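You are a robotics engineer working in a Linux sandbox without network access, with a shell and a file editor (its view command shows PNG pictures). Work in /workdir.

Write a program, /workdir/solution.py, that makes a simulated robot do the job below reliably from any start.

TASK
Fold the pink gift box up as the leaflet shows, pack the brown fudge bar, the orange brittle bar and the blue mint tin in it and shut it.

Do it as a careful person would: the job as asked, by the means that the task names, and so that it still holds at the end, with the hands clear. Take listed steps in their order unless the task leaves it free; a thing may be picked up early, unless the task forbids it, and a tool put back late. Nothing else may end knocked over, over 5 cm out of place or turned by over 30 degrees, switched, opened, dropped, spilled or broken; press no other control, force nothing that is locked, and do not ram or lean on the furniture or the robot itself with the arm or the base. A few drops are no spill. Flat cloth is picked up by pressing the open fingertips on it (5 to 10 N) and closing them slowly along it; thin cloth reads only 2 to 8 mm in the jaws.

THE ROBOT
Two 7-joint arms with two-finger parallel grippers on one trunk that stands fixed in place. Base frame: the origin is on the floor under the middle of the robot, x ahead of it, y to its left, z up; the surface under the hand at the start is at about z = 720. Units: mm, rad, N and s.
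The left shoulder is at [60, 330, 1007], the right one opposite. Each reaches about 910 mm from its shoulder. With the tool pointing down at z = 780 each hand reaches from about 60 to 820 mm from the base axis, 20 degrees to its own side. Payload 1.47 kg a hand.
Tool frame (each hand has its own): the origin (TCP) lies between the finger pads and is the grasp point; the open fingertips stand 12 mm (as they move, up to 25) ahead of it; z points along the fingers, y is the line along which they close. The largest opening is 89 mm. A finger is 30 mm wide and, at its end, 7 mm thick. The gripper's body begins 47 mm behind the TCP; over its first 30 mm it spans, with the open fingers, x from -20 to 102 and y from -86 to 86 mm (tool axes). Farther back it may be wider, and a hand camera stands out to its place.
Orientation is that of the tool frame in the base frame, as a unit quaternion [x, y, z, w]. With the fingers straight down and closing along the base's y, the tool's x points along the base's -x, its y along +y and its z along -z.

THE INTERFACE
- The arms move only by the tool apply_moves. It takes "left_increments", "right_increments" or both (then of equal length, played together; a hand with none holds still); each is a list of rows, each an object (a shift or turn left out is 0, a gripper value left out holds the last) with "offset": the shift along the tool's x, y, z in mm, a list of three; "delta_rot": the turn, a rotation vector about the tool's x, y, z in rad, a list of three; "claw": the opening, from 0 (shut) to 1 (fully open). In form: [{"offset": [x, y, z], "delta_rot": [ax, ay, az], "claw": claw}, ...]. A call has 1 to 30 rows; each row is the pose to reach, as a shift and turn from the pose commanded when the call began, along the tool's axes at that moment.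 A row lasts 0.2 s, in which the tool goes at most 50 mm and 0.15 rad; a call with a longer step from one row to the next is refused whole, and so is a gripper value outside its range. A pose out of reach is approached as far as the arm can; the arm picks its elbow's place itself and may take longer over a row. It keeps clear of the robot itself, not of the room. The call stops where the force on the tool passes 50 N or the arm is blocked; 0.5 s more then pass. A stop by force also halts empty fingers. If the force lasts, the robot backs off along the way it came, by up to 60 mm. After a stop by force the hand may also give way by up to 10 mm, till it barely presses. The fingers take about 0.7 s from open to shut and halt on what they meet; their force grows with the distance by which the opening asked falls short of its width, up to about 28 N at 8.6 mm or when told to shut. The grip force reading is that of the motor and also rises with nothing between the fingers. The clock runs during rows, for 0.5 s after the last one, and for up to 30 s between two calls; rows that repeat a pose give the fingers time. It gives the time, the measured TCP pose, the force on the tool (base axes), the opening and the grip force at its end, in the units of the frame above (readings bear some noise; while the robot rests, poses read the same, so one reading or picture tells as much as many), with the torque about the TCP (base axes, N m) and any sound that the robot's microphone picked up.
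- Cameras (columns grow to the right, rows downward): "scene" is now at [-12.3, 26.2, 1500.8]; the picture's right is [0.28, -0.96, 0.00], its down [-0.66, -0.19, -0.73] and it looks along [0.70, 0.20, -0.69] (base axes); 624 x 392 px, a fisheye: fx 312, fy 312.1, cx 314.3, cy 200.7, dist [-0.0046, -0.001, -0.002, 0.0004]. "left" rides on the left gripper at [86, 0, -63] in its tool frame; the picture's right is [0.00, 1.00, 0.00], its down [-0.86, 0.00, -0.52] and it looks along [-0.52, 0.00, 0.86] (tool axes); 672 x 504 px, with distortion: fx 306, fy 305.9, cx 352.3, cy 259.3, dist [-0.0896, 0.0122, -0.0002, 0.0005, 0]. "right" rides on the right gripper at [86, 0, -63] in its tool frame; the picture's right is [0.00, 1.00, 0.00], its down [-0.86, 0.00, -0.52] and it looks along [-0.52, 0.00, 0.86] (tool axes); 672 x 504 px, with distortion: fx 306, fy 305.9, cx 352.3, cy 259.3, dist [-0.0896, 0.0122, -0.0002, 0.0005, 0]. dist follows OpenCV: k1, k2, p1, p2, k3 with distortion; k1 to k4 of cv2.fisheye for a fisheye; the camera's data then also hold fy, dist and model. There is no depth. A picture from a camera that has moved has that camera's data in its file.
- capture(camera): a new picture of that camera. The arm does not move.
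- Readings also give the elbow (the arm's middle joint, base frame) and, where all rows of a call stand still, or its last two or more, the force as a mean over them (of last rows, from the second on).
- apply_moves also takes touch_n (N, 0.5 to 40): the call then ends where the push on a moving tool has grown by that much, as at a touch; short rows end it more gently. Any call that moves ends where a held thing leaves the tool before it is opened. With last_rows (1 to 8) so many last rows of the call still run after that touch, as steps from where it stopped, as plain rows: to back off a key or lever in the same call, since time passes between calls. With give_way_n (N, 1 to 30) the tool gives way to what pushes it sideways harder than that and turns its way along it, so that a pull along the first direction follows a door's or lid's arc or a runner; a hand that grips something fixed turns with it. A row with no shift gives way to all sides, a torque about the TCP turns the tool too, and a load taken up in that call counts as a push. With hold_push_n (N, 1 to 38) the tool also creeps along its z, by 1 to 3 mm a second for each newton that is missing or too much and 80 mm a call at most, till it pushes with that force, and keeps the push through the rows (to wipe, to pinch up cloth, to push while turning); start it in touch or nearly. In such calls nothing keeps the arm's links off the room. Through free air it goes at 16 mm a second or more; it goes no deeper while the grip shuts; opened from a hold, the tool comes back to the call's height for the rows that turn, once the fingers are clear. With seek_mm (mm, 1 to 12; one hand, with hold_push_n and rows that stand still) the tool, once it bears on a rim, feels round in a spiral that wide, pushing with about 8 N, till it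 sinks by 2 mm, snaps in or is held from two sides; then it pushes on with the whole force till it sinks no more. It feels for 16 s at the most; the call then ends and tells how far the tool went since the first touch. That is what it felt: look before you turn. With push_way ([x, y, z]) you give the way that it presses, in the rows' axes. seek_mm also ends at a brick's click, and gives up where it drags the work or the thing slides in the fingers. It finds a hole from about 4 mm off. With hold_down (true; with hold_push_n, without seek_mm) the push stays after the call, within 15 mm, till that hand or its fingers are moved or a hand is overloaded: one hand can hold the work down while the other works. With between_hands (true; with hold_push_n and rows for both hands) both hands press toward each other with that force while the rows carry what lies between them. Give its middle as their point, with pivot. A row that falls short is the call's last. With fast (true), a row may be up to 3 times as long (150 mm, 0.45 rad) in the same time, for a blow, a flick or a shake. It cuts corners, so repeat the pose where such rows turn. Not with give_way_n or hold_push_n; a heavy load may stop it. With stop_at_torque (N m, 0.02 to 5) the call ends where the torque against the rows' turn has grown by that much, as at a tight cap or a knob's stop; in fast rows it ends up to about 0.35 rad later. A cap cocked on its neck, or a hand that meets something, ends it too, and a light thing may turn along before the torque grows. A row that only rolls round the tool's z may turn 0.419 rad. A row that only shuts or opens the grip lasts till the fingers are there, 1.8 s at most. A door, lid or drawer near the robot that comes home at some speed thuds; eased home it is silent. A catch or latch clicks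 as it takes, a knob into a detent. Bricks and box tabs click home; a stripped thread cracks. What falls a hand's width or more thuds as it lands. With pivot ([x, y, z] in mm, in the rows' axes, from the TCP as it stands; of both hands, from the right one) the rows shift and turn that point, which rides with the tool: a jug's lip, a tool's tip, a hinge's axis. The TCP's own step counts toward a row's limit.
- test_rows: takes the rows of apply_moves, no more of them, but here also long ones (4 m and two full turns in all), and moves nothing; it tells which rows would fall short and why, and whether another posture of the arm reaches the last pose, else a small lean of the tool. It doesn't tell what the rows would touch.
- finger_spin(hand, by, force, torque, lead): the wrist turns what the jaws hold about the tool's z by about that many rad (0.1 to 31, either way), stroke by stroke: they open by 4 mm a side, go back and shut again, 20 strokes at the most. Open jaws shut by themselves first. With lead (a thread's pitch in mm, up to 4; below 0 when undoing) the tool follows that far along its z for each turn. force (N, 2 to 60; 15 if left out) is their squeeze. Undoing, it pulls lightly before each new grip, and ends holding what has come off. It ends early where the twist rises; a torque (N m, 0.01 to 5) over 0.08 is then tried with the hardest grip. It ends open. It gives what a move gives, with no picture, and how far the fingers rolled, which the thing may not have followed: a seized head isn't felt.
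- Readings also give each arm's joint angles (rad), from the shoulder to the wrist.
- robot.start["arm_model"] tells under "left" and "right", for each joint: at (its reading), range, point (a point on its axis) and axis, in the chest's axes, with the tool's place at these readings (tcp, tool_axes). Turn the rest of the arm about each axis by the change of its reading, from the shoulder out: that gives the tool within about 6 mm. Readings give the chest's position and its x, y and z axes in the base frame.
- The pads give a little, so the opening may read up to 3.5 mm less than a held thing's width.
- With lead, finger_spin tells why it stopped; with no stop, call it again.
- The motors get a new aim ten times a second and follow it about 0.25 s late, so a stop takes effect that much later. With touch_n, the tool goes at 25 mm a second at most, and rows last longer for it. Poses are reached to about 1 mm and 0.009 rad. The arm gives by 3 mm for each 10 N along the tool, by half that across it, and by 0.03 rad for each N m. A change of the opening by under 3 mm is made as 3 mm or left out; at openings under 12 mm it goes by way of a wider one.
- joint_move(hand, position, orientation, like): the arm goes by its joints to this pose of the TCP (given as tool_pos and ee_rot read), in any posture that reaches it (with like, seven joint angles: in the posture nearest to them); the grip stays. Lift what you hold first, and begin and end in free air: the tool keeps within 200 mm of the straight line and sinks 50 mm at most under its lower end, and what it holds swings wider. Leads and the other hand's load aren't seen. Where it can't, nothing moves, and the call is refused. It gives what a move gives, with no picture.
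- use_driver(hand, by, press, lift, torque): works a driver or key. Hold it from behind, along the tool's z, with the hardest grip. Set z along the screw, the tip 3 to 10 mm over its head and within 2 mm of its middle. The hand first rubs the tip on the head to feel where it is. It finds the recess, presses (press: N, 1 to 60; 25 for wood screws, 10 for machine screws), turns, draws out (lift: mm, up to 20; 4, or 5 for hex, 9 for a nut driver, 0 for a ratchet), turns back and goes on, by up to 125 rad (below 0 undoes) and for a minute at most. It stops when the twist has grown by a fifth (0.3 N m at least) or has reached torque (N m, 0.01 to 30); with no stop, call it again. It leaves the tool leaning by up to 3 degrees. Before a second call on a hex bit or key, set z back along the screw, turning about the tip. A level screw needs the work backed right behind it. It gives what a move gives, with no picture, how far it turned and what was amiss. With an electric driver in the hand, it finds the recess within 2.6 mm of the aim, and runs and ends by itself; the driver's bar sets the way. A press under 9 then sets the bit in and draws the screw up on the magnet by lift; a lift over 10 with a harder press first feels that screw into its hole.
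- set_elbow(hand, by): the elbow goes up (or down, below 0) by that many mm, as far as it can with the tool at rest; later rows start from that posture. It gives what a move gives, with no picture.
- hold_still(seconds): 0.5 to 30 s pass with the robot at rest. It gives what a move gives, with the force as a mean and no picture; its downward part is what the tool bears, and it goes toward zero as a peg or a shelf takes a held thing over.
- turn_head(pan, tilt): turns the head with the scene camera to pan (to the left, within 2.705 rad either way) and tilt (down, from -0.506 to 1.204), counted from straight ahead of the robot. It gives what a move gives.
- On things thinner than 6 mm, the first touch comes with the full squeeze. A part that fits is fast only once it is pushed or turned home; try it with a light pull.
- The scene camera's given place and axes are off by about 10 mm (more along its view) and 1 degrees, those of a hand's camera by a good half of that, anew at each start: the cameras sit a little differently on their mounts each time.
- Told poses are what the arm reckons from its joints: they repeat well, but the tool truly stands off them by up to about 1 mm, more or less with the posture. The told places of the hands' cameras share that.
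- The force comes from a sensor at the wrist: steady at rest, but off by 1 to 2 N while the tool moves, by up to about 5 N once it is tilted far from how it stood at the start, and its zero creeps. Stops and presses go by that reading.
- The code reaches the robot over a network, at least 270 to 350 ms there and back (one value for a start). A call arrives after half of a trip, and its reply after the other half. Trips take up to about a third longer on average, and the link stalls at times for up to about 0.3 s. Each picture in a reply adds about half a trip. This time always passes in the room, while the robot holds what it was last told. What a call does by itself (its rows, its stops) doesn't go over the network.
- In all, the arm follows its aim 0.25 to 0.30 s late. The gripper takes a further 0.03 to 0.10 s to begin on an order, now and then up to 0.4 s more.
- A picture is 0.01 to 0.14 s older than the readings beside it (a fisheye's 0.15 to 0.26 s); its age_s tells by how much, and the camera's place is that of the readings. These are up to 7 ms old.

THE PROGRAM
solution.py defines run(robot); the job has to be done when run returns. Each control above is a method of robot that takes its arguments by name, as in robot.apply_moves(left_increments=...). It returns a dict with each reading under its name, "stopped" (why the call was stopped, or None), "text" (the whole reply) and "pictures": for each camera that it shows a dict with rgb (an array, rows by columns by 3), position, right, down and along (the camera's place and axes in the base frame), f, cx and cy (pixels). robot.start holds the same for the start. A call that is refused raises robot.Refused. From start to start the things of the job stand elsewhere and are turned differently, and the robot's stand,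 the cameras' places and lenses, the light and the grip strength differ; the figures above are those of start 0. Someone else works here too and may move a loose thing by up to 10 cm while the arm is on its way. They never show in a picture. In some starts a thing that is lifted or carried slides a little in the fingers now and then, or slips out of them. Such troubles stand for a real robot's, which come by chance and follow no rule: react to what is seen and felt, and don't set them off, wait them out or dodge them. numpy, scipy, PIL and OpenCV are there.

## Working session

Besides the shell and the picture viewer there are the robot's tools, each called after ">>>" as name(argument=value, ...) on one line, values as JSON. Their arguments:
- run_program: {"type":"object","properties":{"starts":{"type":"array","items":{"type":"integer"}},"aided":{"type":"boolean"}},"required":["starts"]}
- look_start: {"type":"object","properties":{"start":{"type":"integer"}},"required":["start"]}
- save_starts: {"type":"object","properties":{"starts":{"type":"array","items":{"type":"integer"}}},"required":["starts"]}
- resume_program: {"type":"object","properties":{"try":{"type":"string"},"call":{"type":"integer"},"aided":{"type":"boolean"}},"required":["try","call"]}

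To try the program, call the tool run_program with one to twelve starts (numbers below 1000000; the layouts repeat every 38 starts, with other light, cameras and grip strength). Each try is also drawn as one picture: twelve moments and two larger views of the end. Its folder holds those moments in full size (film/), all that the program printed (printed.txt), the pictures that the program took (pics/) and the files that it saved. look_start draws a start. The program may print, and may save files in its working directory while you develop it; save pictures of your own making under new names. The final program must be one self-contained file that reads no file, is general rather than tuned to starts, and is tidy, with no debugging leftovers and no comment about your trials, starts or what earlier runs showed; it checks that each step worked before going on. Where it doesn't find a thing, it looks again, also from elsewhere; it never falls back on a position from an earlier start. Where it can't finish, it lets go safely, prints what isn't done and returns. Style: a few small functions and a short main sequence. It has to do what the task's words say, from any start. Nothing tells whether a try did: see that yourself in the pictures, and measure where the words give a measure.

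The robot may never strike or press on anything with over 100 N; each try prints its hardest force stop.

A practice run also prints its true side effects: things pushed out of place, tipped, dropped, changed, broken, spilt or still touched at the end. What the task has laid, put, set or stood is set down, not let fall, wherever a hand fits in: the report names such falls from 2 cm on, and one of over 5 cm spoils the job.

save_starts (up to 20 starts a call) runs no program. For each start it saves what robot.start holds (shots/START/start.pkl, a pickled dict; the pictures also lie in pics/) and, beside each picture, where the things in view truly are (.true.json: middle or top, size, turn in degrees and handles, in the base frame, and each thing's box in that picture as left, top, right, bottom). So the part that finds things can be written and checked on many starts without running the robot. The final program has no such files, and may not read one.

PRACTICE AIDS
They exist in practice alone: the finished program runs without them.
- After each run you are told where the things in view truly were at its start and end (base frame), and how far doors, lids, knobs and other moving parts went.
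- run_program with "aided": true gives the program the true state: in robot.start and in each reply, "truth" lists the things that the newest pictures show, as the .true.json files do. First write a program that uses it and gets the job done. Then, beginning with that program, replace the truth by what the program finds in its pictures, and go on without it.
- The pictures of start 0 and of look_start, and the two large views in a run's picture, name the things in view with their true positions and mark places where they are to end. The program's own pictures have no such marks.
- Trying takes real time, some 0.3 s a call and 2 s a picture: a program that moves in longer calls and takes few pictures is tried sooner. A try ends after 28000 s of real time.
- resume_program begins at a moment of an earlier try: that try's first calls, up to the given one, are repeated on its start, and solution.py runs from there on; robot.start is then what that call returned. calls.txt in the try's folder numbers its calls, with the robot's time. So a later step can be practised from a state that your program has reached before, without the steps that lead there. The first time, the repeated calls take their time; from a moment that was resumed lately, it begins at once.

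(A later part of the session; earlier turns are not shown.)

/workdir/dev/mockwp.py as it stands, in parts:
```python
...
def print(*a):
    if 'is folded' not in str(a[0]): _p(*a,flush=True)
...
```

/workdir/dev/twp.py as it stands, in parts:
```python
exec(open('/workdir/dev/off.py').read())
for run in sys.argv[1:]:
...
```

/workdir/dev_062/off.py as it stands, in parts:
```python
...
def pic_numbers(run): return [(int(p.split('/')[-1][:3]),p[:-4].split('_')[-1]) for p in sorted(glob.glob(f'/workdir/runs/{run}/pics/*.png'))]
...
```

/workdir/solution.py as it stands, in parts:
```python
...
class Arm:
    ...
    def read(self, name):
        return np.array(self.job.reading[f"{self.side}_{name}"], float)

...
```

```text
truly, at the start (base frame, mm): pink gift box middle [486.0, -234.0, 721.0], turned 120.0 degrees; brown fudge bar middle [619.0, -64.0, 728.0], turned 44.0 degrees; pink gift box inside top [485.0, -235.0, 723.0], turned 120.0 degrees; orange brittle bar middle [370.0, 9.0, 728.0], turned 119.0 degrees; blue mint tin middle [732.0, -433.0, 728.0], turned 131.0 degrees; pink gift box lid flap middle [301.0, -340.0, 721.0], turned to 0.0 degrees (shut 90.0, open 0.0); pink gift box right front ear middle [503.0, -108.0, 721.0], turned to -0.0 degrees (shut 90.0, open 0.0); pink gift box lid middle [358.0, -307.0, 721.0], turned to 0.0 degrees (shut 90.0, open 0.0); pink gift box left lid wing middle [402.0, -387.0, 721.0], turned to 0.0 degrees (shut 90.0, open 0.0); pink gift box right lid wing middle [311.0, -229.0, 721.0], turned to 0.0 degrees (shut 90.0, open 0.0); pink gift box right side middle [436.0, -146.0, 721.0], turned to -0.0 degrees (shut 90.0, open 0.0); pink gift box back wall middle [420.0, -272.0, 721.0], turned to 0.0 degrees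 (shut 90.0, open 0.0); pink gift box left back ear middle [471.0, -359.0, 721.0], turned to 0.0 degrees (shut 90.0, open 0.0); pink gift box right back ear middle [370.0, -184.0, 721.0], turned to 0.0 degrees (shut 90.0, open 0.0); pink gift box wall top middle [572.0, -185.0, 721.0], turned to -0.0 degrees (shut 90.0, open 0.0); pink gift box front wall middle [552.0, -196.0, 721.0], turned to -0.0 degrees (shut 90.0, open 0.0)
truly, at the end (base frame, mm): pink gift box inside top [540.0, -26.0, 723.0], turned -179.0 degrees; pink gift box back wall middle [541.0, -82.0, 741.0], turned to 86.7 degrees (shut 90.0, open 0.0); pink gift box right lid wing middle [464.0, -30.0, 747.0], turned to 93.6 degrees (shut 90.0, open 0.0); pink gift box right side middle [459.0, -26.0, 741.0], turned to 90.8 degrees (shut 90.0, open 0.0); pink gift box wall top middle [539.0, 29.0, 761.0], turned to 80.8 degrees (shut 90.0, open 0.0); pink gift box lid middle [540.0, -31.0, 761.0], turned to 92.6 degrees (shut 90.0, open 0.0); pink gift box front wall middle [539.0, 33.0, 741.0], turned to 89.3 degrees (shut 90.0, open 0.0); pink gift box lid flap middle [539.0, 21.0, 747.0], turned to 86.5 degrees (shut 90.0, open 0.0); pink gift box inner wall middle [539.0, 26.0, 742.0], turned to 98.0 degrees (shut 90.0, open 0.0)
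truly, parts that move: pink gift box lid flap turns from 90 (shut) to 0 (open) degrees: 0 at the start, 0 to 116.7 on the way, 86.5 at the end; pink gift box right front ear turns from 90 (shut) to 0 (open) degrees: -0 at the start, -73.6 to 153 on the way, 89.5 at the end; pink gift box lid turns from 90 (shut) to 0 (open) degrees: 0 at the start, -32.3 to 92.6 on the way, 92.6 at the end; pink gift box left lid wing turns from 90 (shut) to 0 (open) degrees: 0 at the start, 0 to 169.9 on the way, 97.9 at the end; pink gift box right lid wing turns from 90 (shut) to 0 (open) degrees: 0 at the start, 0 to 158.4 on the way, 93.6 at the end; pink gift box right side turns from 90 (shut) to 0 (open) degrees: -0 at the start, -0 to 158.9 on the way, 90.8 at the end; pink gift box back wall turns from 90 (shut) to 0 (open) degrees: 0 at the start, -0.4 to 91 on the way, 86.7 at the end; pink gift box left back ear turns from 90 (shut) to 0 (open) degrees: 0 at the start, -76.7 to 152.7 on the way, 89.3 at the end
The box is folded, packed and shut.

start 125: the program ran to its end; ended at 1174 s after 517 calls; force stops 0; side effects: none; picture: runs/066_start125/film.png
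truly, at the start (base frame, mm): pink gift box middle [546.0, -45.0, 721.0], turned -70.0 degrees; brown fudge bar middle [334.0, 90.0, 728.0], turned -5.0 degrees; pink gift box inside top [548.0, -44.0, 723.0], turned -70.0 degrees; orange brittle bar middle [478.0, -265.0, 728.0], turned -134.0 degrees; blue mint tin middle [780.0, -295.0, 728.0], turned -140.0 degrees; pink gift box inner wall middle [432.0, -86.0, 721.0], turned to 0.0 degrees (shut 90.0, open 0.0); pink gift box wall top middle [453.0, -78.0, 721.0], turned to -0.0 degrees (shut 90.0, open 0.0); pink gift box right front ear middle [508.0, -166.0, 721.0], turned to -0.0 degrees (shut 90.0, open 0.0); pink gift box front wall middle [475.0, -70.0, 721.0], turned to -0.0 degrees (shut 90.0, open 0.0); pink gift box left front ear middle [439.0, 24.0, 721.0], turned to -0.0 degrees (shut 90.0, open 0.0); pink gift box left side middle [512.0, 51.0, 721.0], turned to -0.0 degrees (shut 90.0, open 0.0); pink gift box left back ear middle [583.0, 76.0, 721.0], turned to 0.0 degrees (shut 90.0, open 0.0); pink gift box right side middle [581.0, -140.0, 721.0], turned to -0.0 degrees (shut 90.0, open 0.0); pink gift box back wall middle [618.0, -19.0, 721.0], turned to 0.0 degrees (shut 90.0, open 0.0); pink gift box left lid wing middle [656.0, 92.0, 721.0], turned to 0.0 degrees (shut 90.0, open 0.0); pink gift box lid middle [685.0, 5.0, 721.0], turned to 0.0 degrees (shut 90.0, open 0.0)
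truly, at the end (base frame, mm): pink gift box inside top [549.0, 22.0, 723.0], turned 1.0 degrees; pink gift box back wall middle [547.0, 78.0, 741.0], turned to 86.8 degrees (shut 90.0, open 0.0); pink gift box left lid wing middle [473.0, 24.0, 746.0], turned to 93.3 degrees (shut 90.0, open 0.0); pink gift box wall top middle [550.0, -33.0, 761.0], turned to 80.8 degrees (shut 90.0, open 0.0); pink gift box left side middle [468.0, 18.0, 741.0], turned to 90.8 degrees (shut 90.0, open 0.0); pink gift box lid middle [549.0, 27.0, 760.0], turned to 93.8 degrees (shut 90.0, open 0.0); pink gift box front wall middle [550.0, -37.0, 741.0], turned to 89.3 degrees (shut 90.0, open 0.0); pink gift box inner wall middle [550.0, -29.0, 742.0], turned to 98.0 degrees (shut 90.0, open 0.0); pink gift box lid flap middle [550.0, -25.0, 744.0], turned to 85.5 degrees (shut 90.0, open 0.0)
truly, parts that move: pink gift box inner wall turns from 90 (shut) to 0 (open) degrees: 0 at the start, 0 to 108.4 on the way, 98 at the end; pink gift box wall top turns from 90 (shut) to 0 (open) degrees: -0 at the start, -0 to 98.6 on the way, 80.8 at the end; pink gift box right front ear turns from 90 (shut) to 0 (open) degrees: -0 at the start, -77 to 152.3 on the way, 89.5 at the end; pink gift box front wall turns from 90 (shut) to 0 (open) degrees: -0 at the start, -0 to 90.8 on the way, 89.3 at the end; pink gift box left front ear turns from 90 (shut) to 0 (open) degrees: -0 at the start, -73.5 to 154.1 on the way, 89.5 at the end; pink gift box left side turns from 90 (shut) to 0 (open) degrees: -0 at the start, -0 to 158.9 on the way, 90.8 at the end; pink gift box left back ear turns from 90 (shut) to 0 (open) degrees: 0 at the start, -73.5 to 153.3 on the way, 89.3 at the end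; pink gift box right side turns from 90 (shut) to 0 (open) degrees: -0 at the start, -0 to 160 on the way, 90.9 at the end
The box is folded, packed and shut.

start 126: the program ran to its end; ended at 1648 s after 736 calls; force stops 0; side effects: none; picture: runs/066_start126/film.png
truly, at the start (base frame, mm): pink gift box middle [522.0, -462.0, 721.0], turned 98.0 degrees; brown fudge bar middle [380.0, -94.0, 728.0], turned 92.0 degrees; pink gift box inside top [520.0, -462.0, 723.0], turned 98.0 degrees; orange brittle bar middle [552.0, -232.0, 728.0], turned -12.0 degrees; blue mint tin middle [753.0, -225.0, 728.0], turned -94.0 degrees; pink gift box lid middle [376.0, -482.0, 721.0], turned to 0.0 degrees (shut 90.0, open 0.0); pink gift box back wall middle [446.0, -472.0, 721.0], turned to 0.0 degrees (shut 90.0, open 0.0); pink gift box left lid wing middle [386.0, -573.0, 721.0], turned to 0.0 degrees (shut 90.0, open 0.0); pink gift box left back ear middle [461.0, -572.0, 721.0], turned to 0.0 degrees (shut 90.0, open 0.0); pink gift box lid flap middle [310.0, -491.0, 721.0], turned to 0.0 degrees (shut 90.0, open 0.0); pink gift box right lid wing middle [361.0, -392.0, 721.0], turned to 0.0 degrees (shut 90.0, open 0.0); pink gift box right back ear middle [433.0, -372.0, 721.0], turned to 0.0 degrees (shut 90.0, open 0.0); pink gift box left side middle [535.0, -562.0, 721.0], turned to -0.0 degrees (shut 90.0, open 0.0); pink gift box right side middle [508.0, -362.0, 721.0], turned to -0.0 degrees (shut 90.0, open 0.0); pink gift box front wall middle [597.0, -452.0, 721.0], turned to -0.0 degrees (shut 90.0, open 0.0); pink gift box left front ear middle [612.0, -551.0, 721.0], turned to -0.0 degrees (shut 90.0, open 0.0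)
truly, at the end (base frame, mm): pink gift box inside top [543.0, -34.0, 723.0], turned 176.0 degrees; pink gift box back wall middle [539.0, -90.0, 741.0], turned to 86.7 degrees (shut 90.0, open 0.0); pink gift box right lid wing middle [467.0, -31.0, 747.0], turned to 94.8 degrees (shut 90.0, open 0.0); pink gift box lid middle [542.0, -39.0, 761.0], turned to 92.9 degrees (shut 90.0, open 0.0); pink gift box right side middle [462.0, -26.0, 741.0], turned to 90.9 degrees (shut 90.0, open 0.0); pink gift box wall top middle [547.0, 21.0, 761.0], turned to 80.8 degrees (shut 90.0, open 0.0); pink gift box front wall middle [547.0, 25.0, 741.0], turned to 89.3 degrees (shut 90.0, open 0.0); pink gift box lid flap middle [546.0, 13.0, 746.0], turned to 86.2 degrees (shut 90.0, open 0.0); pink gift box inner wall middle [546.0, 18.0, 742.0], turned to 98.1 degrees (shut 90.0, open 0.0)
truly, parts that move: pink gift box lid turns from 90 (shut) to 0 (open) degrees: 0 at the start, 0 to 92.9 on the way, 92.9 at the end; pink gift box back wall turns from 90 (shut) to 0 (open) degrees: 0 at the start, -0.5 to 91.1 on the way, 86.7 at the end; pink gift box left lid wing turns from 90 (shut) to 0 (open) degrees: 0 at the start, 0 to 168.4 on the way, 99.6 at the end; pink gift box left back ear turns from 90 (shut) to 0 (open) degrees: 0 at the start, -77.3 to 151.8 on the way, 89.3 at the end; pink gift box lid flap turns from 90 (shut) to 0 (open) degrees: 0 at the start, 0 to 114.4 on the way, 86.2 at the end; pink gift box right lid wing turns from 90 (shut) to 0 (open) degrees: 0 at the start, 0 to 159.9 on the way, 94.8 at the end; pink gift box right back ear turns from 90 (shut) to 0 (open) degrees: 0 at the start, -73.8 to 155.3 on the way, 89.3 at the end;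 pink gift box left side turns from 90 (shut) to 0 (open) degrees: -0 at the start, -0 to 160.1 on the way, 90.7 at the end
The box is folded, packed and shut.

start 127: the program ran to its end; ended at 1180 s after 544 calls; force stops 0; side effects: none; picture: runs/066_start127/film.png
truly, at the start (base frame, mm): pink gift box middle [606.0, -169.0, 721.0], turned 168.0 degrees; brown fudge bar middle [419.0, 103.0, 728.0], turned 79.0 degrees; pink gift box inside top [606.0, -170.0, 723.0], turned 168.0 degrees; orange brittle bar middle [397.0, -97.0, 728.0], turned 143.0 degrees; blue mint tin middle [750.0, -332.0, 728.0], turned 137.0 degrees; pink gift box right front ear middle [524.0, -72.0, 721.0], turned to -0.0 degrees (shut 90.0, open 0.0); pink gift box right lid wing middle [486.0, -296.0, 721.0], turned to 0.0 degrees (shut 90.0, open 0.0); pink gift box right back ear middle [492.0, -221.0, 721.0], turned to 0.0 degrees (shut 90.0, open 0.0); pink gift box inner wall middle [632.0, -50.0, 721.0], turned to 0.0 degrees (shut 90.0, open 0.0); pink gift box lid middle [576.0, -313.0, 721.0], turned to 0.0 degrees (shut 90.0, open 0.0); pink gift box wall top middle [627.0, -72.0, 721.0], turned to -0.0 degrees (shut 90.0, open 0.0); pink gift box right side middle [507.0, -147.0, 721.0], turned to -0.0 degrees (shut 90.0, open 0.0); pink gift box lid flap middle [562.0, -378.0, 721.0], turned to 0.0 degrees (shut 90.0, open 0.0); pink gift box front wall middle [622.0, -94.0, 721.0], turned to -0.0 degrees (shut 90.0, open 0.0); pink gift box back wall middle [590.0, -243.0, 721.0], turned to 0.0 degrees (shut 90.0, open 0.0); pink gift box left lid wing middle [664.0, -334.0, 721.0], turned to 0.0 degrees (shut 90.0, open 0.0)
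truly, at the end (base frame, mm): pink gift box inside top [541.0, -37.0, 723.0], turned 180.0 degrees; pink gift box back wall middle [541.0, -93.0, 741.0], turned to 86.8 degrees (shut 90.0, open 0.0); pink gift box right lid wing middle [465.0, -40.0, 746.0], turned to 93.8 degrees (shut 90.0, open 0.0); pink gift box right side middle [460.0, -35.0, 741.0], turned to 90.9 degrees (shut 90.0, open 0.0); pink gift box lid middle [541.0, -42.0, 760.0], turned to 93.4 degrees (shut 90.0, open 0.0); pink gift box wall top middle [541.0, 18.0, 761.0], turned to 80.8 degrees (shut 90.0, open 0.0); pink gift box front wall middle [541.0, 22.0, 741.0], turned to 89.3 degrees (shut 90.0, open 0.0); pink gift box inner wall middle [541.0, 14.0, 742.0], turned to 98.0 degrees (shut 90.0, open 0.0); pink gift box lid flap middle [541.0, 10.0, 745.0], turned to 85.8 degrees (shut 90.0, open 0.0)
truly, parts that move: pink gift box right front ear turns from 90 (shut) to 0 (open) degrees: -0 at the start, -73 to 154.1 on the way, 89.5 at the end; pink gift box right lid wing turns from 90 (shut) to 0 (open) degrees: 0 at the start, 0 to 159.1 on the way, 93.8 at the end; pink gift box right back ear turns from 90 (shut) to 0 (open) degrees: 0 at the start, -72.9 to 155.2 on the way, 89.3 at the end; pink gift box inner wall turns from 90 (shut) to 0 (open) degrees: 0 at the start, -0.3 to 108.4 on the way, 98 at the end; pink gift box lid turns from 90 (shut) to 0 (open) degrees: 0 at the start, 0 to 93.4 on the way, 93.4 at the end; pink gift box wall top turns from 90 (shut) to 0 (open) degrees: -0 at the start, -0 to 98.6 on the way, 80.8 at the end; pink gift box right side turns from 90 (shut) to 0 (open) degrees: -0 at the start, -0 to 158.7 on the way, 90.9 at the end; pink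 gift box lid flap turns from 90 (shut) to 0 (open) degrees: 0 at the start, 0 to 115.4 on the way, 85.8 at the end
The box is folded, packed and shut.

start 128: the program ran to its end; ended at 1064 s after 475 calls; force stops 0; side effects: none; picture: runs/066_start128/film.png
truly, at the start (base frame, mm): pink gift box middle [628.0, -44.0, 721.0], turned -10.0 degrees; brown fudge bar middle [498.0, 121.0, 728.0], turned -98.0 degrees; pink gift box inside top [629.0, -42.0, 723.0], turned -10.0 degrees; orange brittle bar middle [398.0, -178.0, 728.0], turned -155.0 degrees; blue mint tin middle [829.0, -191.0, 728.0], turned 130.0 degrees; pink gift box left lid wing middle [566.0, 120.0, 721.0], turned to 0.0 degrees (shut 90.0, open 0.0); pink gift box left back ear middle [543.0, 49.0, 721.0], turned to 0.0 degrees (shut 90.0, open 0.0); pink gift box lid middle [655.0, 101.0, 721.0], turned to 0.0 degrees (shut 90.0, open 0.0); pink gift box lid flap middle [667.0, 166.0, 721.0], turned to 0.0 degrees (shut 90.0, open 0.0); pink gift box left side middle [529.0, -26.0, 721.0], turned to -0.0 degrees (shut 90.0, open 0.0); pink gift box back wall middle [642.0, 31.0, 721.0], turned to 0.0 degrees (shut 90.0, open 0.0); pink gift box right lid wing middle [745.0, 87.0, 721.0], turned to 0.0 degrees (shut 90.0, open 0.0); pink gift box left front ear middle [515.0, -102.0, 721.0], turned to -0.0 degrees (shut 90.0, open 0.0); pink gift box right back ear middle [741.0, 12.0, 721.0], turned to 0.0 degrees (shut 90.0, open 0.0); pink gift box front wall middle [615.0, -119.0, 721.0], turned to -0.0 degrees (shut 90.0, open 0.0); pink gift box right side middle [728.0, -62.0, 721.0], turned to -0.0 degrees (shut 90.0, open 0.0)
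truly, at the end (base frame, mm): pink gift box back wall middle [529.0, 82.0, 741.0], turned to 86.7 degrees (shut 90.0, open 0.0); pink gift box left lid wing middle [452.0, 30.0, 747.0], turned to 94.5 degrees (shut 90.0, open 0.0); pink gift box lid middle [528.0, 32.0, 761.0], turned to 92.5 degrees (shut 90.0, open 0.0); pink gift box left side middle [447.0, 26.0, 741.0], turned to 90.9 degrees (shut 90.0, open 0.0); pink gift box wall top middle [527.0, -29.0, 761.0], turned to 80.8 degrees (shut 90.0, open 0.0); pink gift box front wall middle [527.0, -32.0, 741.0], turned to 89.3 degrees (shut 90.0, open 0.0); pink gift box lid flap middle [527.0, -21.0, 747.0], turned to 86.6 degrees (shut 90.0, open 0.0); pink gift box inner wall middle [527.0, -25.0, 742.0], turned to 98.1 degrees (shut 90.0, open 0.0)
truly, parts that move: pink gift box left lid wing turns from 90 (shut) to 0 (open) degrees: 0 at the start, 0 to 161.1 on the way, 94.5 at the end; pink gift box left back ear turns from 90 (shut) to 0 (open) degrees: 0 at the start, -73.1 to 154.6 on the way, 89.3 at the end; pink gift box lid turns from 90 (shut) to 0 (open) degrees: 0 at the start, 0 to 92.5 on the way, 92.5 at the end; pink gift box lid flap turns from 90 (shut) to 0 (open) degrees: 0 at the start, 0 to 114.9 on the way, 86.6 at the end; pink gift box left side turns from 90 (shut) to 0 (open) degrees: -0 at the start, -0 to 158.7 on the way, 90.9 at the end; pink gift box back wall turns from 90 (shut) to 0 (open) degrees: 0 at the start, -0.3 to 91 on the way, 86.7 at the end; pink gift box right lid wing turns from 90 (shut) to 0 (open) degrees: 0 at the start, 0 to 167.6 on the way, 99.2 at the end; pink gift box left front ear turns from 90 (shut) to 0 (open) degrees: -0 at the start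, -73.1 to 153.7 on the way, 89.5 at the end
The box is folded, packed and shut.

start 129: the program ran to its end; ended at 1054 s after 497 calls; force stops 0; side effects: none; picture: runs/066_start129/film.png
truly, at the start (base frame, mm): pink gift box middle [565.0, -152.0, 721.0], turned 175.0 degrees; brown fudge bar middle [388.0, -27.0, 728.0], turned 60.0 degrees; pink gift box inside top [565.0, -154.0, 723.0], turned 175.0 degrees; orange brittle bar middle [344.0, -222.0, 728.0], turned -148.0 degrees; blue mint tin middle [742.0, -363.0, 728.0], turned -96.0 degrees; pink gift box right front ear middle [470.0, -67.0, 722.0], turned to -0.0 degrees (shut 90.0, open 0.0); pink gift box inner wall middle [574.0, -31.0, 721.0], turned to 0.0 degrees (shut 90.0, open 0.0); pink gift box wall top middle [573.0, -54.0, 721.0], turned to -0.0 degrees (shut 90.0, open 0.0); pink gift box front wall middle [571.0, -76.0, 721.0], turned to -0.0 degrees (shut 90.0, open 0.0); pink gift box right lid wing middle [462.0, -295.0, 721.0], turned to 0.0 degrees (shut 90.0, open 0.0); pink gift box lid flap middle [548.0, -366.0, 721.0], turned to 0.0 degrees (shut 90.0, open 0.0); pink gift box right side middle [464.0, -144.0, 721.0], turned to -0.0 degrees (shut 90.0, open 0.0); pink gift box lid middle [553.0, -299.0, 721.0], turned to 0.0 degrees (shut 90.0, open 0.0); pink gift box right back ear middle [458.0, -220.0, 721.0], turned to 0.0 degrees (shut 90.0, open 0.0); pink gift box back wall middle [559.0, -228.0, 721.0], turned to 0.0 degrees (shut 90.0, open 0.0); pink gift box left front ear middle [671.0, -83.0, 722.0], turned to -0.0 degrees (shut 90.0, open 0.0)
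truly, at the end (base frame, mm): pink gift box inside top [535.0, -29.0, 723.0], turned 180.0 degrees; pink gift box back wall middle [535.0, -85.0, 741.0], turned to 86.8 degrees (shut 90.0, open 0.0); pink gift box right lid wing middle [459.0, -31.0, 746.0], turned to 92.9 degrees (shut 90.0, open 0.0); pink gift box lid middle [535.0, -34.0, 760.0], turned to 93.3 degrees (shut 90.0, open 0.0); pink gift box right side middle [454.0, -27.0, 741.0], turned to 90.8 degrees (shut 90.0, open 0.0); pink gift box wall top middle [536.0, 27.0, 761.0], turned to 80.8 degrees (shut 90.0, open 0.0); pink gift box front wall middle [536.0, 30.0, 741.0], turned to 89.3 degrees (shut 90.0, open 0.0); pink gift box inner wall middle [536.0, 23.0, 742.0], turned to 98.0 degrees (shut 90.0, open 0.0); pink gift box lid flap middle [536.0, 18.0, 745.0], turned to 86.0 degrees (shut 90.0, open 0.0)
truly, parts that move: pink gift box right front ear turns from 90 (shut) to 0 (open) degrees: -0 at the start, -72.3 to 155 on the way, 89.5 at the end; pink gift box inner wall turns from 90 (shut) to 0 (open) degrees: 0 at the start, 0 to 109 on the way, 98 at the end; pink gift box wall top turns from 90 (shut) to 0 (open) degrees: -0 at the start, -0 to 98.6 on the way, 80.8 at the end; pink gift box front wall turns from 90 (shut) to 0 (open) degrees: -0 at the start, -0 to 90.8 on the way, 89.3 at the end; pink gift box right lid wing turns from 90 (shut) to 0 (open) degrees: 0 at the start, 0 to 157.2 on the way, 92.9 at the end; pink gift box lid flap turns from 90 (shut) to 0 (open) degrees: 0 at the start, 0 to 113 on the way, 86 at the end; pink gift box right side turns from 90 (shut) to 0 (open) degrees: -0 at the start, -0 to 158.5 on the way, 90.8 at the end; pink gift box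 lid turns from 90 (shut) to 0 (open) degrees: 0 at the start, 0 to 93.3 on the way, 93.3 at the end
The box is folded, packed and shut.
```

```bash
cd /workdir
cmp solution.py runs/066_start129/solution.py && echo "solution.py is the one that ran in 066"
echo "-- wall warnings before the change:"; grep -h 'wall.*overviews' /tmp/m1_old.txt /tmp/m2_old.txt
python3 - <<'E'
exec(open('/workdir/dev/off.py').read())
ims=[]
for run in sorted(p.split('/')[-1] for p in glob.glob('/workdir/runs/066_start*')):
    N=pic_numbers(run)
    # the last look inside: three pictures, before the single check picture and the three final ones
    trio=N[-7:-4]; fore=N[-4][1]
    n=[k for k,c in trio if c==fore][0]
    im=cv2.imread(glob.glob(f'/workdir/runs/{run}/pics/{n:03d}_{fore}.png')[0])[40:330,150:550].copy()
    cv2.putText(im,run[4:],(4,18),0,0.6,(0,255,255),2); ims.append(im)
cv2.imwrite('/workdir/pics/inside066.png',np.vstack([np.hstack(ims[i:i+4]) for i in range(0,12,4)]))
E
```

```text
solution.py is the one that ran in 066
-- wall warnings before the change:
      lay_ready wall -6 find_box/overviews/park/hover:l
      lay_ready wall 3 find_box/overviews/park/hover:l
      lay_ready wall -23 find_box/overviews/park/hover:l
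      lay_ready wall 11 find_box/overviews/park/hover:l
      lay_ready wall 12 find_box/overviews/park/hover:l
```

View /workdir/runs/066_start185/film.png

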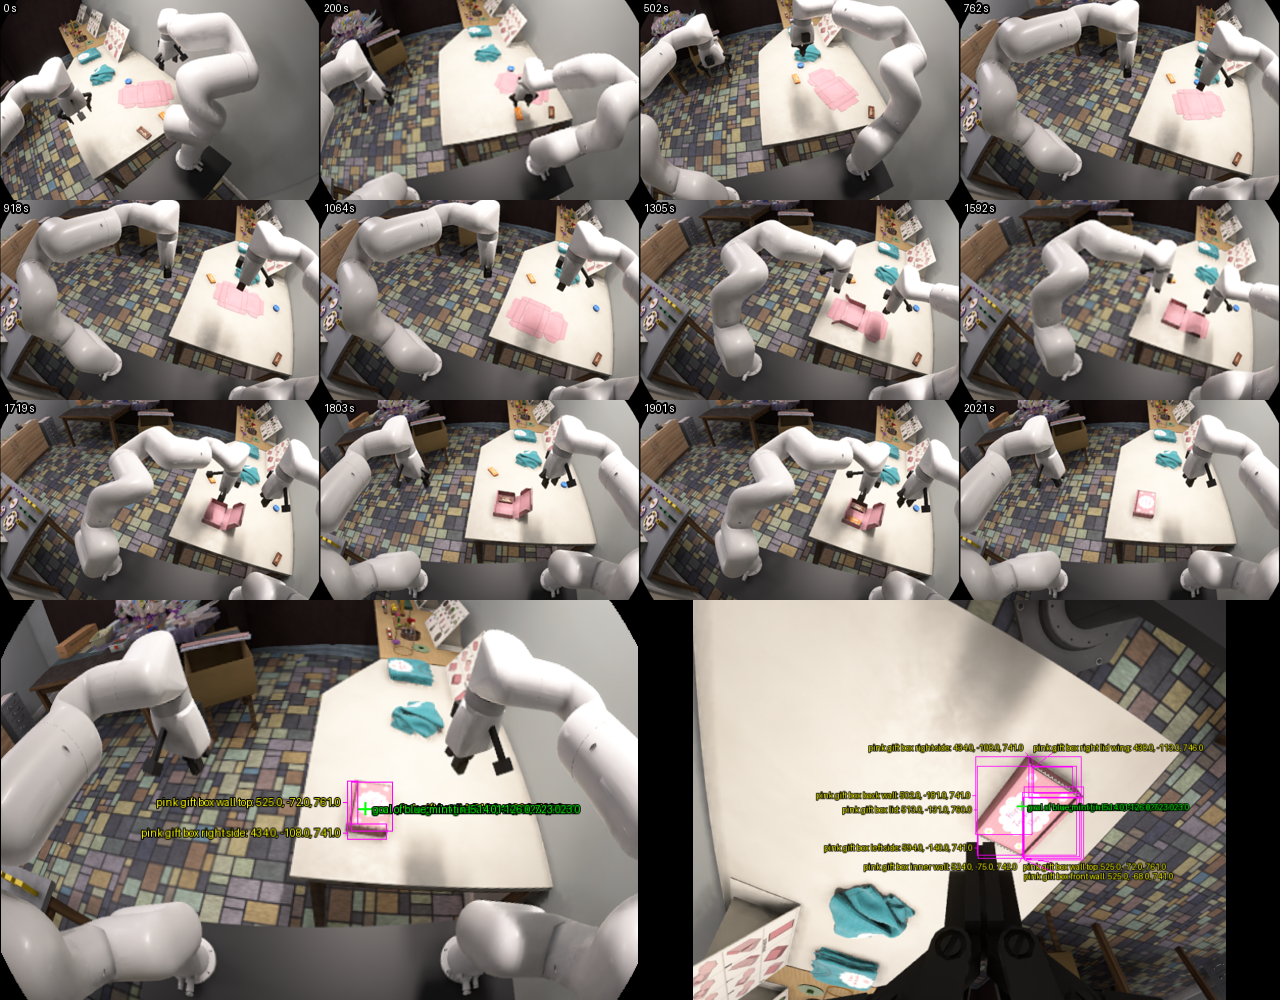

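View /workdir/pics/inside066.png

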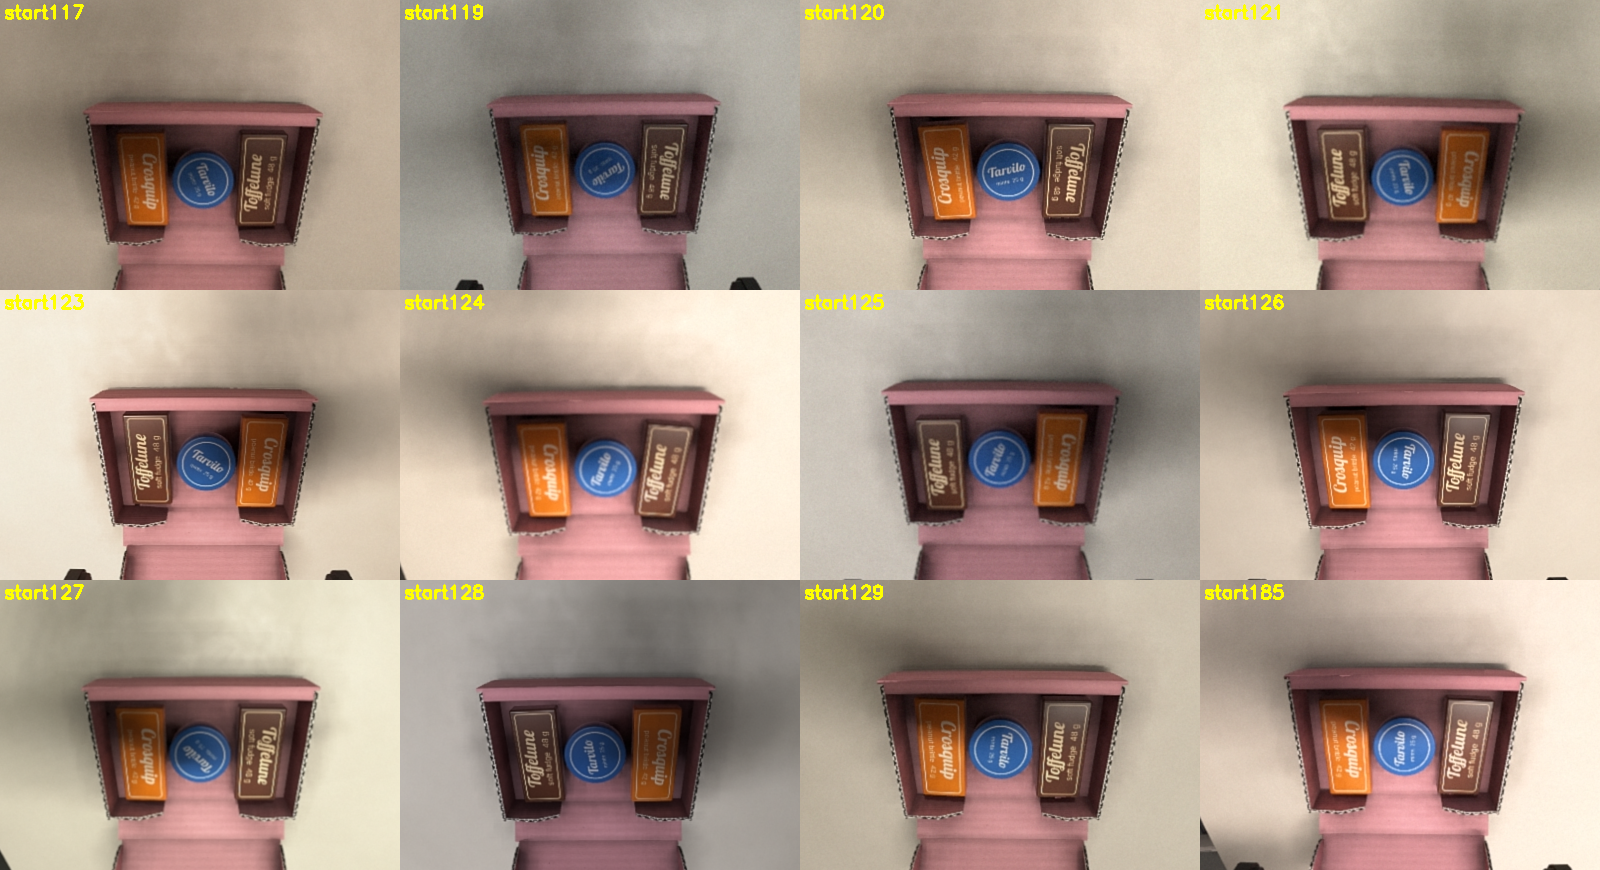

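```bash
cd /workdir && grep -n -i -E 'open\(|pickle|json|truth|imwrite|imread|np\.load|np\.save|import os|import sys|debug|TODO|start [0-9]|run [0-9]' solution.py; echo "-- comments:"; grep -n '#' solution.py; echo "-- prints:"; grep -n 'print(' solution.py; python3 - <<'E'
import ast,re
src=open('/workdir/solution.py').read(); t=ast.parse(src)
names=[n.name for n in ast.walk(t) if isinstance(n,(ast.FunctionDef,ast.ClassDef))]+[x.id for n in t.body if isinstance(n,ast.Assign) for x in n.targets if isinstance(x,ast.Name)]+[a.asname or a.name for n in t.body if isinstance(n,(ast.Import,ast.ImportFrom)) for a in n.names]
print('unused:',[n for n in set(names) if len(re.findall(r'\b%s\b'%n,src))<2])
print('longest functions:',sorted(((n.end_lineno-n.lineno+1,n.name) for n in ast.walk(t) if isinstance(n,ast.FunctionDef)),reverse=True)[:5])
E
```

```text
-- comments:
30:# ---------------------------------------------------------------- geometry
61:# ---------------------------------------------------------------- the box
152:# ---------------------------------------------------------------- pictures
253:# ---------------------------------------------------------------- finding the box
430:# ---------------------------------------------------------------- finding the table and the sweets
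542:# ---------------------------------------------------------------- the arms
834:# ---------------------------------------------------------------- looking
1009:# ---------------------------------------------------------------- moving the sweets
1190:# ---------------------------------------------------------------- laying the blank ready
1328:# ---------------------------------------------------------------- folding
1504:# ---------------------------------------------------------------- packing and shutting
1616:# ---------------------------------------------------------------- the job
-- prints:
373:def footprint(box, eye=None):
388:        mask = footprint(box.changed((0, 0, yaw - box.yaw)), view.eye)
1005:        print(f"Trying again to {what}: {trouble or 'the card did not stay so'}")
1193:BLANK_AREA = np.c_[np.argwhere(footprint(Box(0, 0, 0)))[::3] - 60.0] @ np.eye(2, 3) * CELL
1324:            print(f"Trying again to lay the blank ready: {reason}")
1565:            print(f"Trying again to pack the {missing[0]}: {reason}")
1636:        print("The box is folded, packed and shut.")
1638:        print(f"Stopped: {reason}. Not done: {'; '.join(left)}.")
1643:            print(f"The {arm.side} hand could not be taken away: {reason}")
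unused: []
longest functions: [(32, 'fit_step'), (31, 'close_lid'), (27, 'crease'), (26, 'pick_up'), (26, 'blank_panels')]
```

>>> run_program(starts=[130,131,132,133,135,136,137,139,140,142,144,149])

```text
start 130: the program ran to its end; ended at 1183 s after 555 calls; force stops 0; side effects: none; picture: runs/067_start130/film.png
truly, at the start (base frame, mm): pink gift box middle [594.0, -157.0, 721.0], turned -43.0 degrees; brown fudge bar middle [364.0, -71.0, 728.0], turned 168.0 degrees; pink gift box inside top [595.0, -156.0, 723.0], turned -43.0 degrees; orange brittle bar middle [464.0, -336.0, 728.0], turned -144.0 degrees; blue mint tin middle [838.0, -364.0, 728.0], turned 149.0 degrees; pink gift box left side middle [520.0, -87.0, 721.0], turned to -0.0 degrees (shut 90.0, open 0.0); pink gift box left back ear middle [573.0, -33.0, 721.0], turned to 0.0 degrees (shut 90.0, open 0.0); pink gift box left front ear middle [467.0, -144.0, 721.0], turned to -0.0 degrees (shut 90.0, open 0.0); pink gift box left lid wing middle [631.0, 14.0, 721.0], turned to 0.0 degrees (shut 90.0, open 0.0); pink gift box inner wall middle [510.0, -245.0, 721.0], turned to 0.0 degrees (shut 90.0, open 0.0); pink gift box back wall middle [646.0, -101.0, 721.0], turned to 0.0 degrees (shut 90.0, open 0.0); pink gift box wall top middle [526.0, -229.0, 721.0], turned to -0.0 degrees (shut 90.0, open 0.0); pink gift box front wall middle [542.0, -212.0, 721.0], turned to -0.0 degrees (shut 90.0, open 0.0); pink gift box right front ear middle [614.0, -282.0, 721.0], turned to -0.0 degrees (shut 90.0, open 0.0); pink gift box lid middle [695.0, -50.0, 721.0], turned to 0.0 degrees (shut 90.0, open 0.0); pink gift box lid flap middle [741.0, -1.0, 721.0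], turned to 0.0 degrees (shut 90.0, open 0.0)
truly, at the end (base frame, mm): pink gift box inside top [536.0, -8.0, 723.0], turned -1.0 degrees; pink gift box wall top middle [535.0, -63.0, 761.0], turned to 80.6 degrees (shut 90.0, open 0.0); pink gift box front wall middle [535.0, -67.0, 741.0], turned to 89.3 degrees (shut 90.0, open 0.0); pink gift box lid flap middle [535.0, -55.0, 746.0], turned to 86.2 degrees (shut 90.0, open 0.0); pink gift box inner wall middle [535.0, -60.0, 742.0], turned to 98.2 degrees (shut 90.0, open 0.0); pink gift box back wall middle [536.0, 48.0, 741.0], turned to 86.7 degrees (shut 90.0, open 0.0); pink gift box left lid wing middle [460.0, -4.0, 747.0], turned to 94.3 degrees (shut 90.0, open 0.0); pink gift box left side middle [455.0, -9.0, 741.0], turned to 90.8 degrees (shut 90.0, open 0.0); pink gift box lid middle [536.0, -3.0, 761.0], turned to 93.0 degrees (shut 90.0, open 0.0)
truly, parts that move: pink gift box left side turns from 90 (shut) to 0 (open) degrees: -0 at the start, -0 to 158.7 on the way, 90.8 at the end; pink gift box left back ear turns from 90 (shut) to 0 (open) degrees: 0 at the start, -72.9 to 155.1 on the way, 89.3 at the end; pink gift box left front ear turns from 90 (shut) to 0 (open) degrees: -0 at the start, -72.9 to 154.5 on the way, 89.5 at the end; pink gift box left lid wing turns from 90 (shut) to 0 (open) degrees: 0 at the start, 0 to 158.8 on the way, 94.3 at the end; pink gift box inner wall turns from 90 (shut) to 0 (open) degrees: 0 at the start, 0 to 107.6 on the way, 98.2 at the end; pink gift box back wall turns from 90 (shut) to 0 (open) degrees: 0 at the start, -0.3 to 91.1 on the way, 86.7 at the end; pink gift box wall top turns from 90 (shut) to 0 (open) degrees: -0 at the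 start, -0 to 98.6 on the way, 80.6 at the end; pink gift box front wall turns from 90 (shut) to 0 (open) degrees: -0 at the start, -0 to 90.8 on the way, 89.3 at the end
Trying again to pack the mint tin: the mint tin is not under the hand
The box is folded, packed and shut.

start 131: the program ran to its end; ended at 1167 s after 533 calls; force stops 0; side effects: none; picture: runs/067_start131/film.png
truly, at the start (base frame, mm): pink gift box middle [515.0, -160.0, 721.0], turned -152.0 degrees; brown fudge bar middle [375.0, 29.0, 728.0], turned 23.0 degrees; pink gift box inside top [516.0, -162.0, 723.0], turned -152.0 degrees; orange brittle bar middle [329.0, -216.0, 728.0], turned -104.0 degrees; blue mint tin middle [803.0, -321.0, 728.0], turned -122.0 degrees; pink gift box left front ear middle [567.0, -44.0, 722.0], turned to -0.0 degrees (shut 90.0, open 0.0); pink gift box inner wall middle [457.0, -53.0, 721.0], turned to 0.0 degrees (shut 90.0, open 0.0); pink gift box wall top middle [468.0, -73.0, 721.0], turned to -0.0 degrees (shut 90.0, open 0.0); pink gift box front wall middle [479.0, -93.0, 721.0], turned to -0.0 degrees (shut 90.0, open 0.0); pink gift box left side middle [604.0, -112.0, 721.0], turned to -0.0 degrees (shut 90.0, open 0.0); pink gift box right lid wing middle [506.0, -335.0, 721.0], turned to 0.0 degrees (shut 90.0, open 0.0); pink gift box right back ear middle [462.0, -275.0, 721.0], turned to 0.0 degrees (shut 90.0, open 0.0); pink gift box right side middle [426.0, -209.0, 721.0], turned to -0.0 degrees (shut 90.0, open 0.0); pink gift box left back ear middle [640.0, -179.0, 721.0], turned to 0.0 degrees (shut 90.0, open 0.0); pink gift box lid middle [585.0, -290.0, 721.0], turned to 0.0 degrees (shut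 90.0, open 0.0); pink gift box back wall middle [551.0, -228.0, 721.0], turned to 0.0 degrees (shut 90.0, open 0.0)
truly, at the end (base frame, mm): pink gift box inside top [541.0, -37.0, 723.0], turned -178.0 degrees; pink gift box back wall middle [543.0, -93.0, 741.0], turned to 86.7 degrees (shut 90.0, open 0.0); pink gift box right lid wing middle [465.0, -42.0, 747.0], turned to 93.6 degrees (shut 90.0, open 0.0); pink gift box right side middle [459.0, -38.0, 741.0], turned to 90.8 degrees (shut 90.0, open 0.0); pink gift box lid middle [541.0, -42.0, 761.0], turned to 92.9 degrees (shut 90.0, open 0.0); pink gift box wall top middle [539.0, 18.0, 761.0], turned to 80.8 degrees (shut 90.0, open 0.0); pink gift box front wall middle [539.0, 22.0, 741.0], turned to 89.3 degrees (shut 90.0, open 0.0); pink gift box inner wall middle [539.0, 15.0, 742.0], turned to 98.0 degrees (shut 90.0, open 0.0); pink gift box lid flap middle [539.0, 10.0, 746.0], turned to 86.3 degrees (shut 90.0, open 0.0)
truly, parts that move: pink gift box left front ear turns from 90 (shut) to 0 (open) degrees: -0 at the start, -76.9 to 152.4 on the way, 89.5 at the end; pink gift box inner wall turns from 90 (shut) to 0 (open) degrees: 0 at the start, 0 to 108.5 on the way, 98 at the end; pink gift box wall top turns from 90 (shut) to 0 (open) degrees: -0 at the start, -0 to 98.5 on the way, 80.8 at the end; pink gift box front wall turns from 90 (shut) to 0 (open) degrees: -0 at the start, -0 to 90.8 on the way, 89.3 at the end; pink gift box left side turns from 90 (shut) to 0 (open) degrees: -0 at the start, -0 to 159.9 on the way, 90.8 at the end; pink gift box right lid wing turns from 90 (shut) to 0 (open) degrees: 0 at the start, 0 to 158.4 on the way, 93.6 at the end; pink gift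 box right back ear turns from 90 (shut) to 0 (open) degrees: 0 at the start, -73.2 to 155.9 on the way, 89.3 at the end; pink gift box right side turns from 90 (shut) to 0 (open) degrees: -0 at the start, -0 to 158.8 on the way, 90.8 at the end
The box is folded, packed and shut.

start 132: the program ran to its end; ended at 1218 s after 562 calls; force stops 0; side effects: none; picture: runs/067_start132/film.png
truly, at the start (base frame, mm): pink gift box middle [589.0, -183.0, 721.0], turned -63.0 degrees; brown fudge bar middle [343.0, -92.0, 728.0], turned -174.0 degrees; pink gift box inside top [590.0, -182.0, 723.0], turned -63.0 degrees; orange brittle bar middle [349.0, -293.0, 728.0], turned 157.0 degrees; blue mint tin middle [812.0, -408.0, 728.0], turned 35.0 degrees; pink gift box left side middle [543.0, -93.0, 721.0], turned to -0.0 degrees (shut 90.0, open 0.0); pink gift box left back ear middle [610.0, -59.0, 721.0], turned to 0.0 degrees (shut 90.0, open 0.0); pink gift box left front ear middle [474.0, -129.0, 721.0], turned to -0.0 degrees (shut 90.0, open 0.0); pink gift box left lid wing middle [680.0, -34.0, 721.0], turned to 0.0 degrees (shut 90.0, open 0.0); pink gift box back wall middle [657.0, -149.0, 721.0], turned to 0.0 degrees (shut 90.0, open 0.0); pink gift box right front ear middle [566.0, -308.0, 721.0], turned to -0.0 degrees (shut 90.0, open 0.0); pink gift box front wall middle [521.0, -218.0, 721.0], turned to -0.0 degrees (shut 90.0, open 0.0); pink gift box lid middle [720.0, -116.0, 721.0], turned to 0.0 degrees (shut 90.0, open 0.0); pink gift box inner wall middle [480.0, -239.0, 721.0], turned to 0.0 degrees (shut 90.0, open 0.0); pink gift box wall top middle [500.0, -228.0, 721.0], turned to -0.0 degrees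 (shut 90.0, open 0.0); pink gift box lid flap middle [779.0, -86.0, 721.0], turned to 0.0 degrees (shut 90.0, open 0.0)
truly, at the end (base frame, mm): pink gift box inside top [548.0, -24.0, 723.0], turned 180.0 degrees; pink gift box back wall middle [548.0, -80.0, 741.0], turned to 86.8 degrees (shut 90.0, open 0.0); pink gift box right lid wing middle [472.0, -27.0, 746.0], turned to 93.8 degrees (shut 90.0, open 0.0); pink gift box right side middle [467.0, -22.0, 741.0], turned to 90.7 degrees (shut 90.0, open 0.0); pink gift box wall top middle [548.0, 31.0, 761.0], turned to 80.8 degrees (shut 90.0, open 0.0); pink gift box lid middle [548.0, -30.0, 760.0], turned to 93.3 degrees (shut 90.0, open 0.0); pink gift box front wall middle [548.0, 34.0, 741.0], turned to 89.3 degrees (shut 90.0, open 0.0); pink gift box inner wall middle [548.0, 27.0, 742.0], turned to 98.1 degrees (shut 90.0, open 0.0); pink gift box lid flap middle [548.0, 23.0, 745.0], turned to 85.9 degrees (shut 90.0, open 0.0)
truly, parts that move: pink gift box left side turns from 90 (shut) to 0 (open) degrees: -0 at the start, -0 to 160 on the way, 90.6 at the end; pink gift box left back ear turns from 90 (shut) to 0 (open) degrees: 0 at the start, -77.1 to 151.7 on the way, 89.3 at the end; pink gift box left front ear turns from 90 (shut) to 0 (open) degrees: -0 at the start, -77.2 to 153.7 on the way, 89.5 at the end; pink gift box left lid wing turns from 90 (shut) to 0 (open) degrees: 0 at the start, 0 to 167.6 on the way, 98.9 at the end; pink gift box back wall turns from 90 (shut) to 0 (open) degrees: 0 at the start, -0.3 to 91.1 on the way, 86.8 at the end; pink gift box right front ear turns from 90 (shut) to 0 (open) degrees: -0 at the start, -72.4 to 152.4 on the way, 89.5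 at the end; pink gift box front wall turns from 90 (shut) to 0 (open) degrees: -0 at the start, -0 to 90.8 on the way, 89.3 at the end; pink gift box lid turns from 90 (shut) to 0 (open) degrees: 0 at the start, 0 to 93.3 on the way, 93.3 at the end
Trying again to lay the blank ready: stopped (right hand): the held thing left the tool; the commanded pose is now the measured one
The box is folded, packed and shut.

start 133: the program ran to its end; ended at 1504 s after 676 calls; force stops 0; side effects: none; picture: runs/067_start133/film.png
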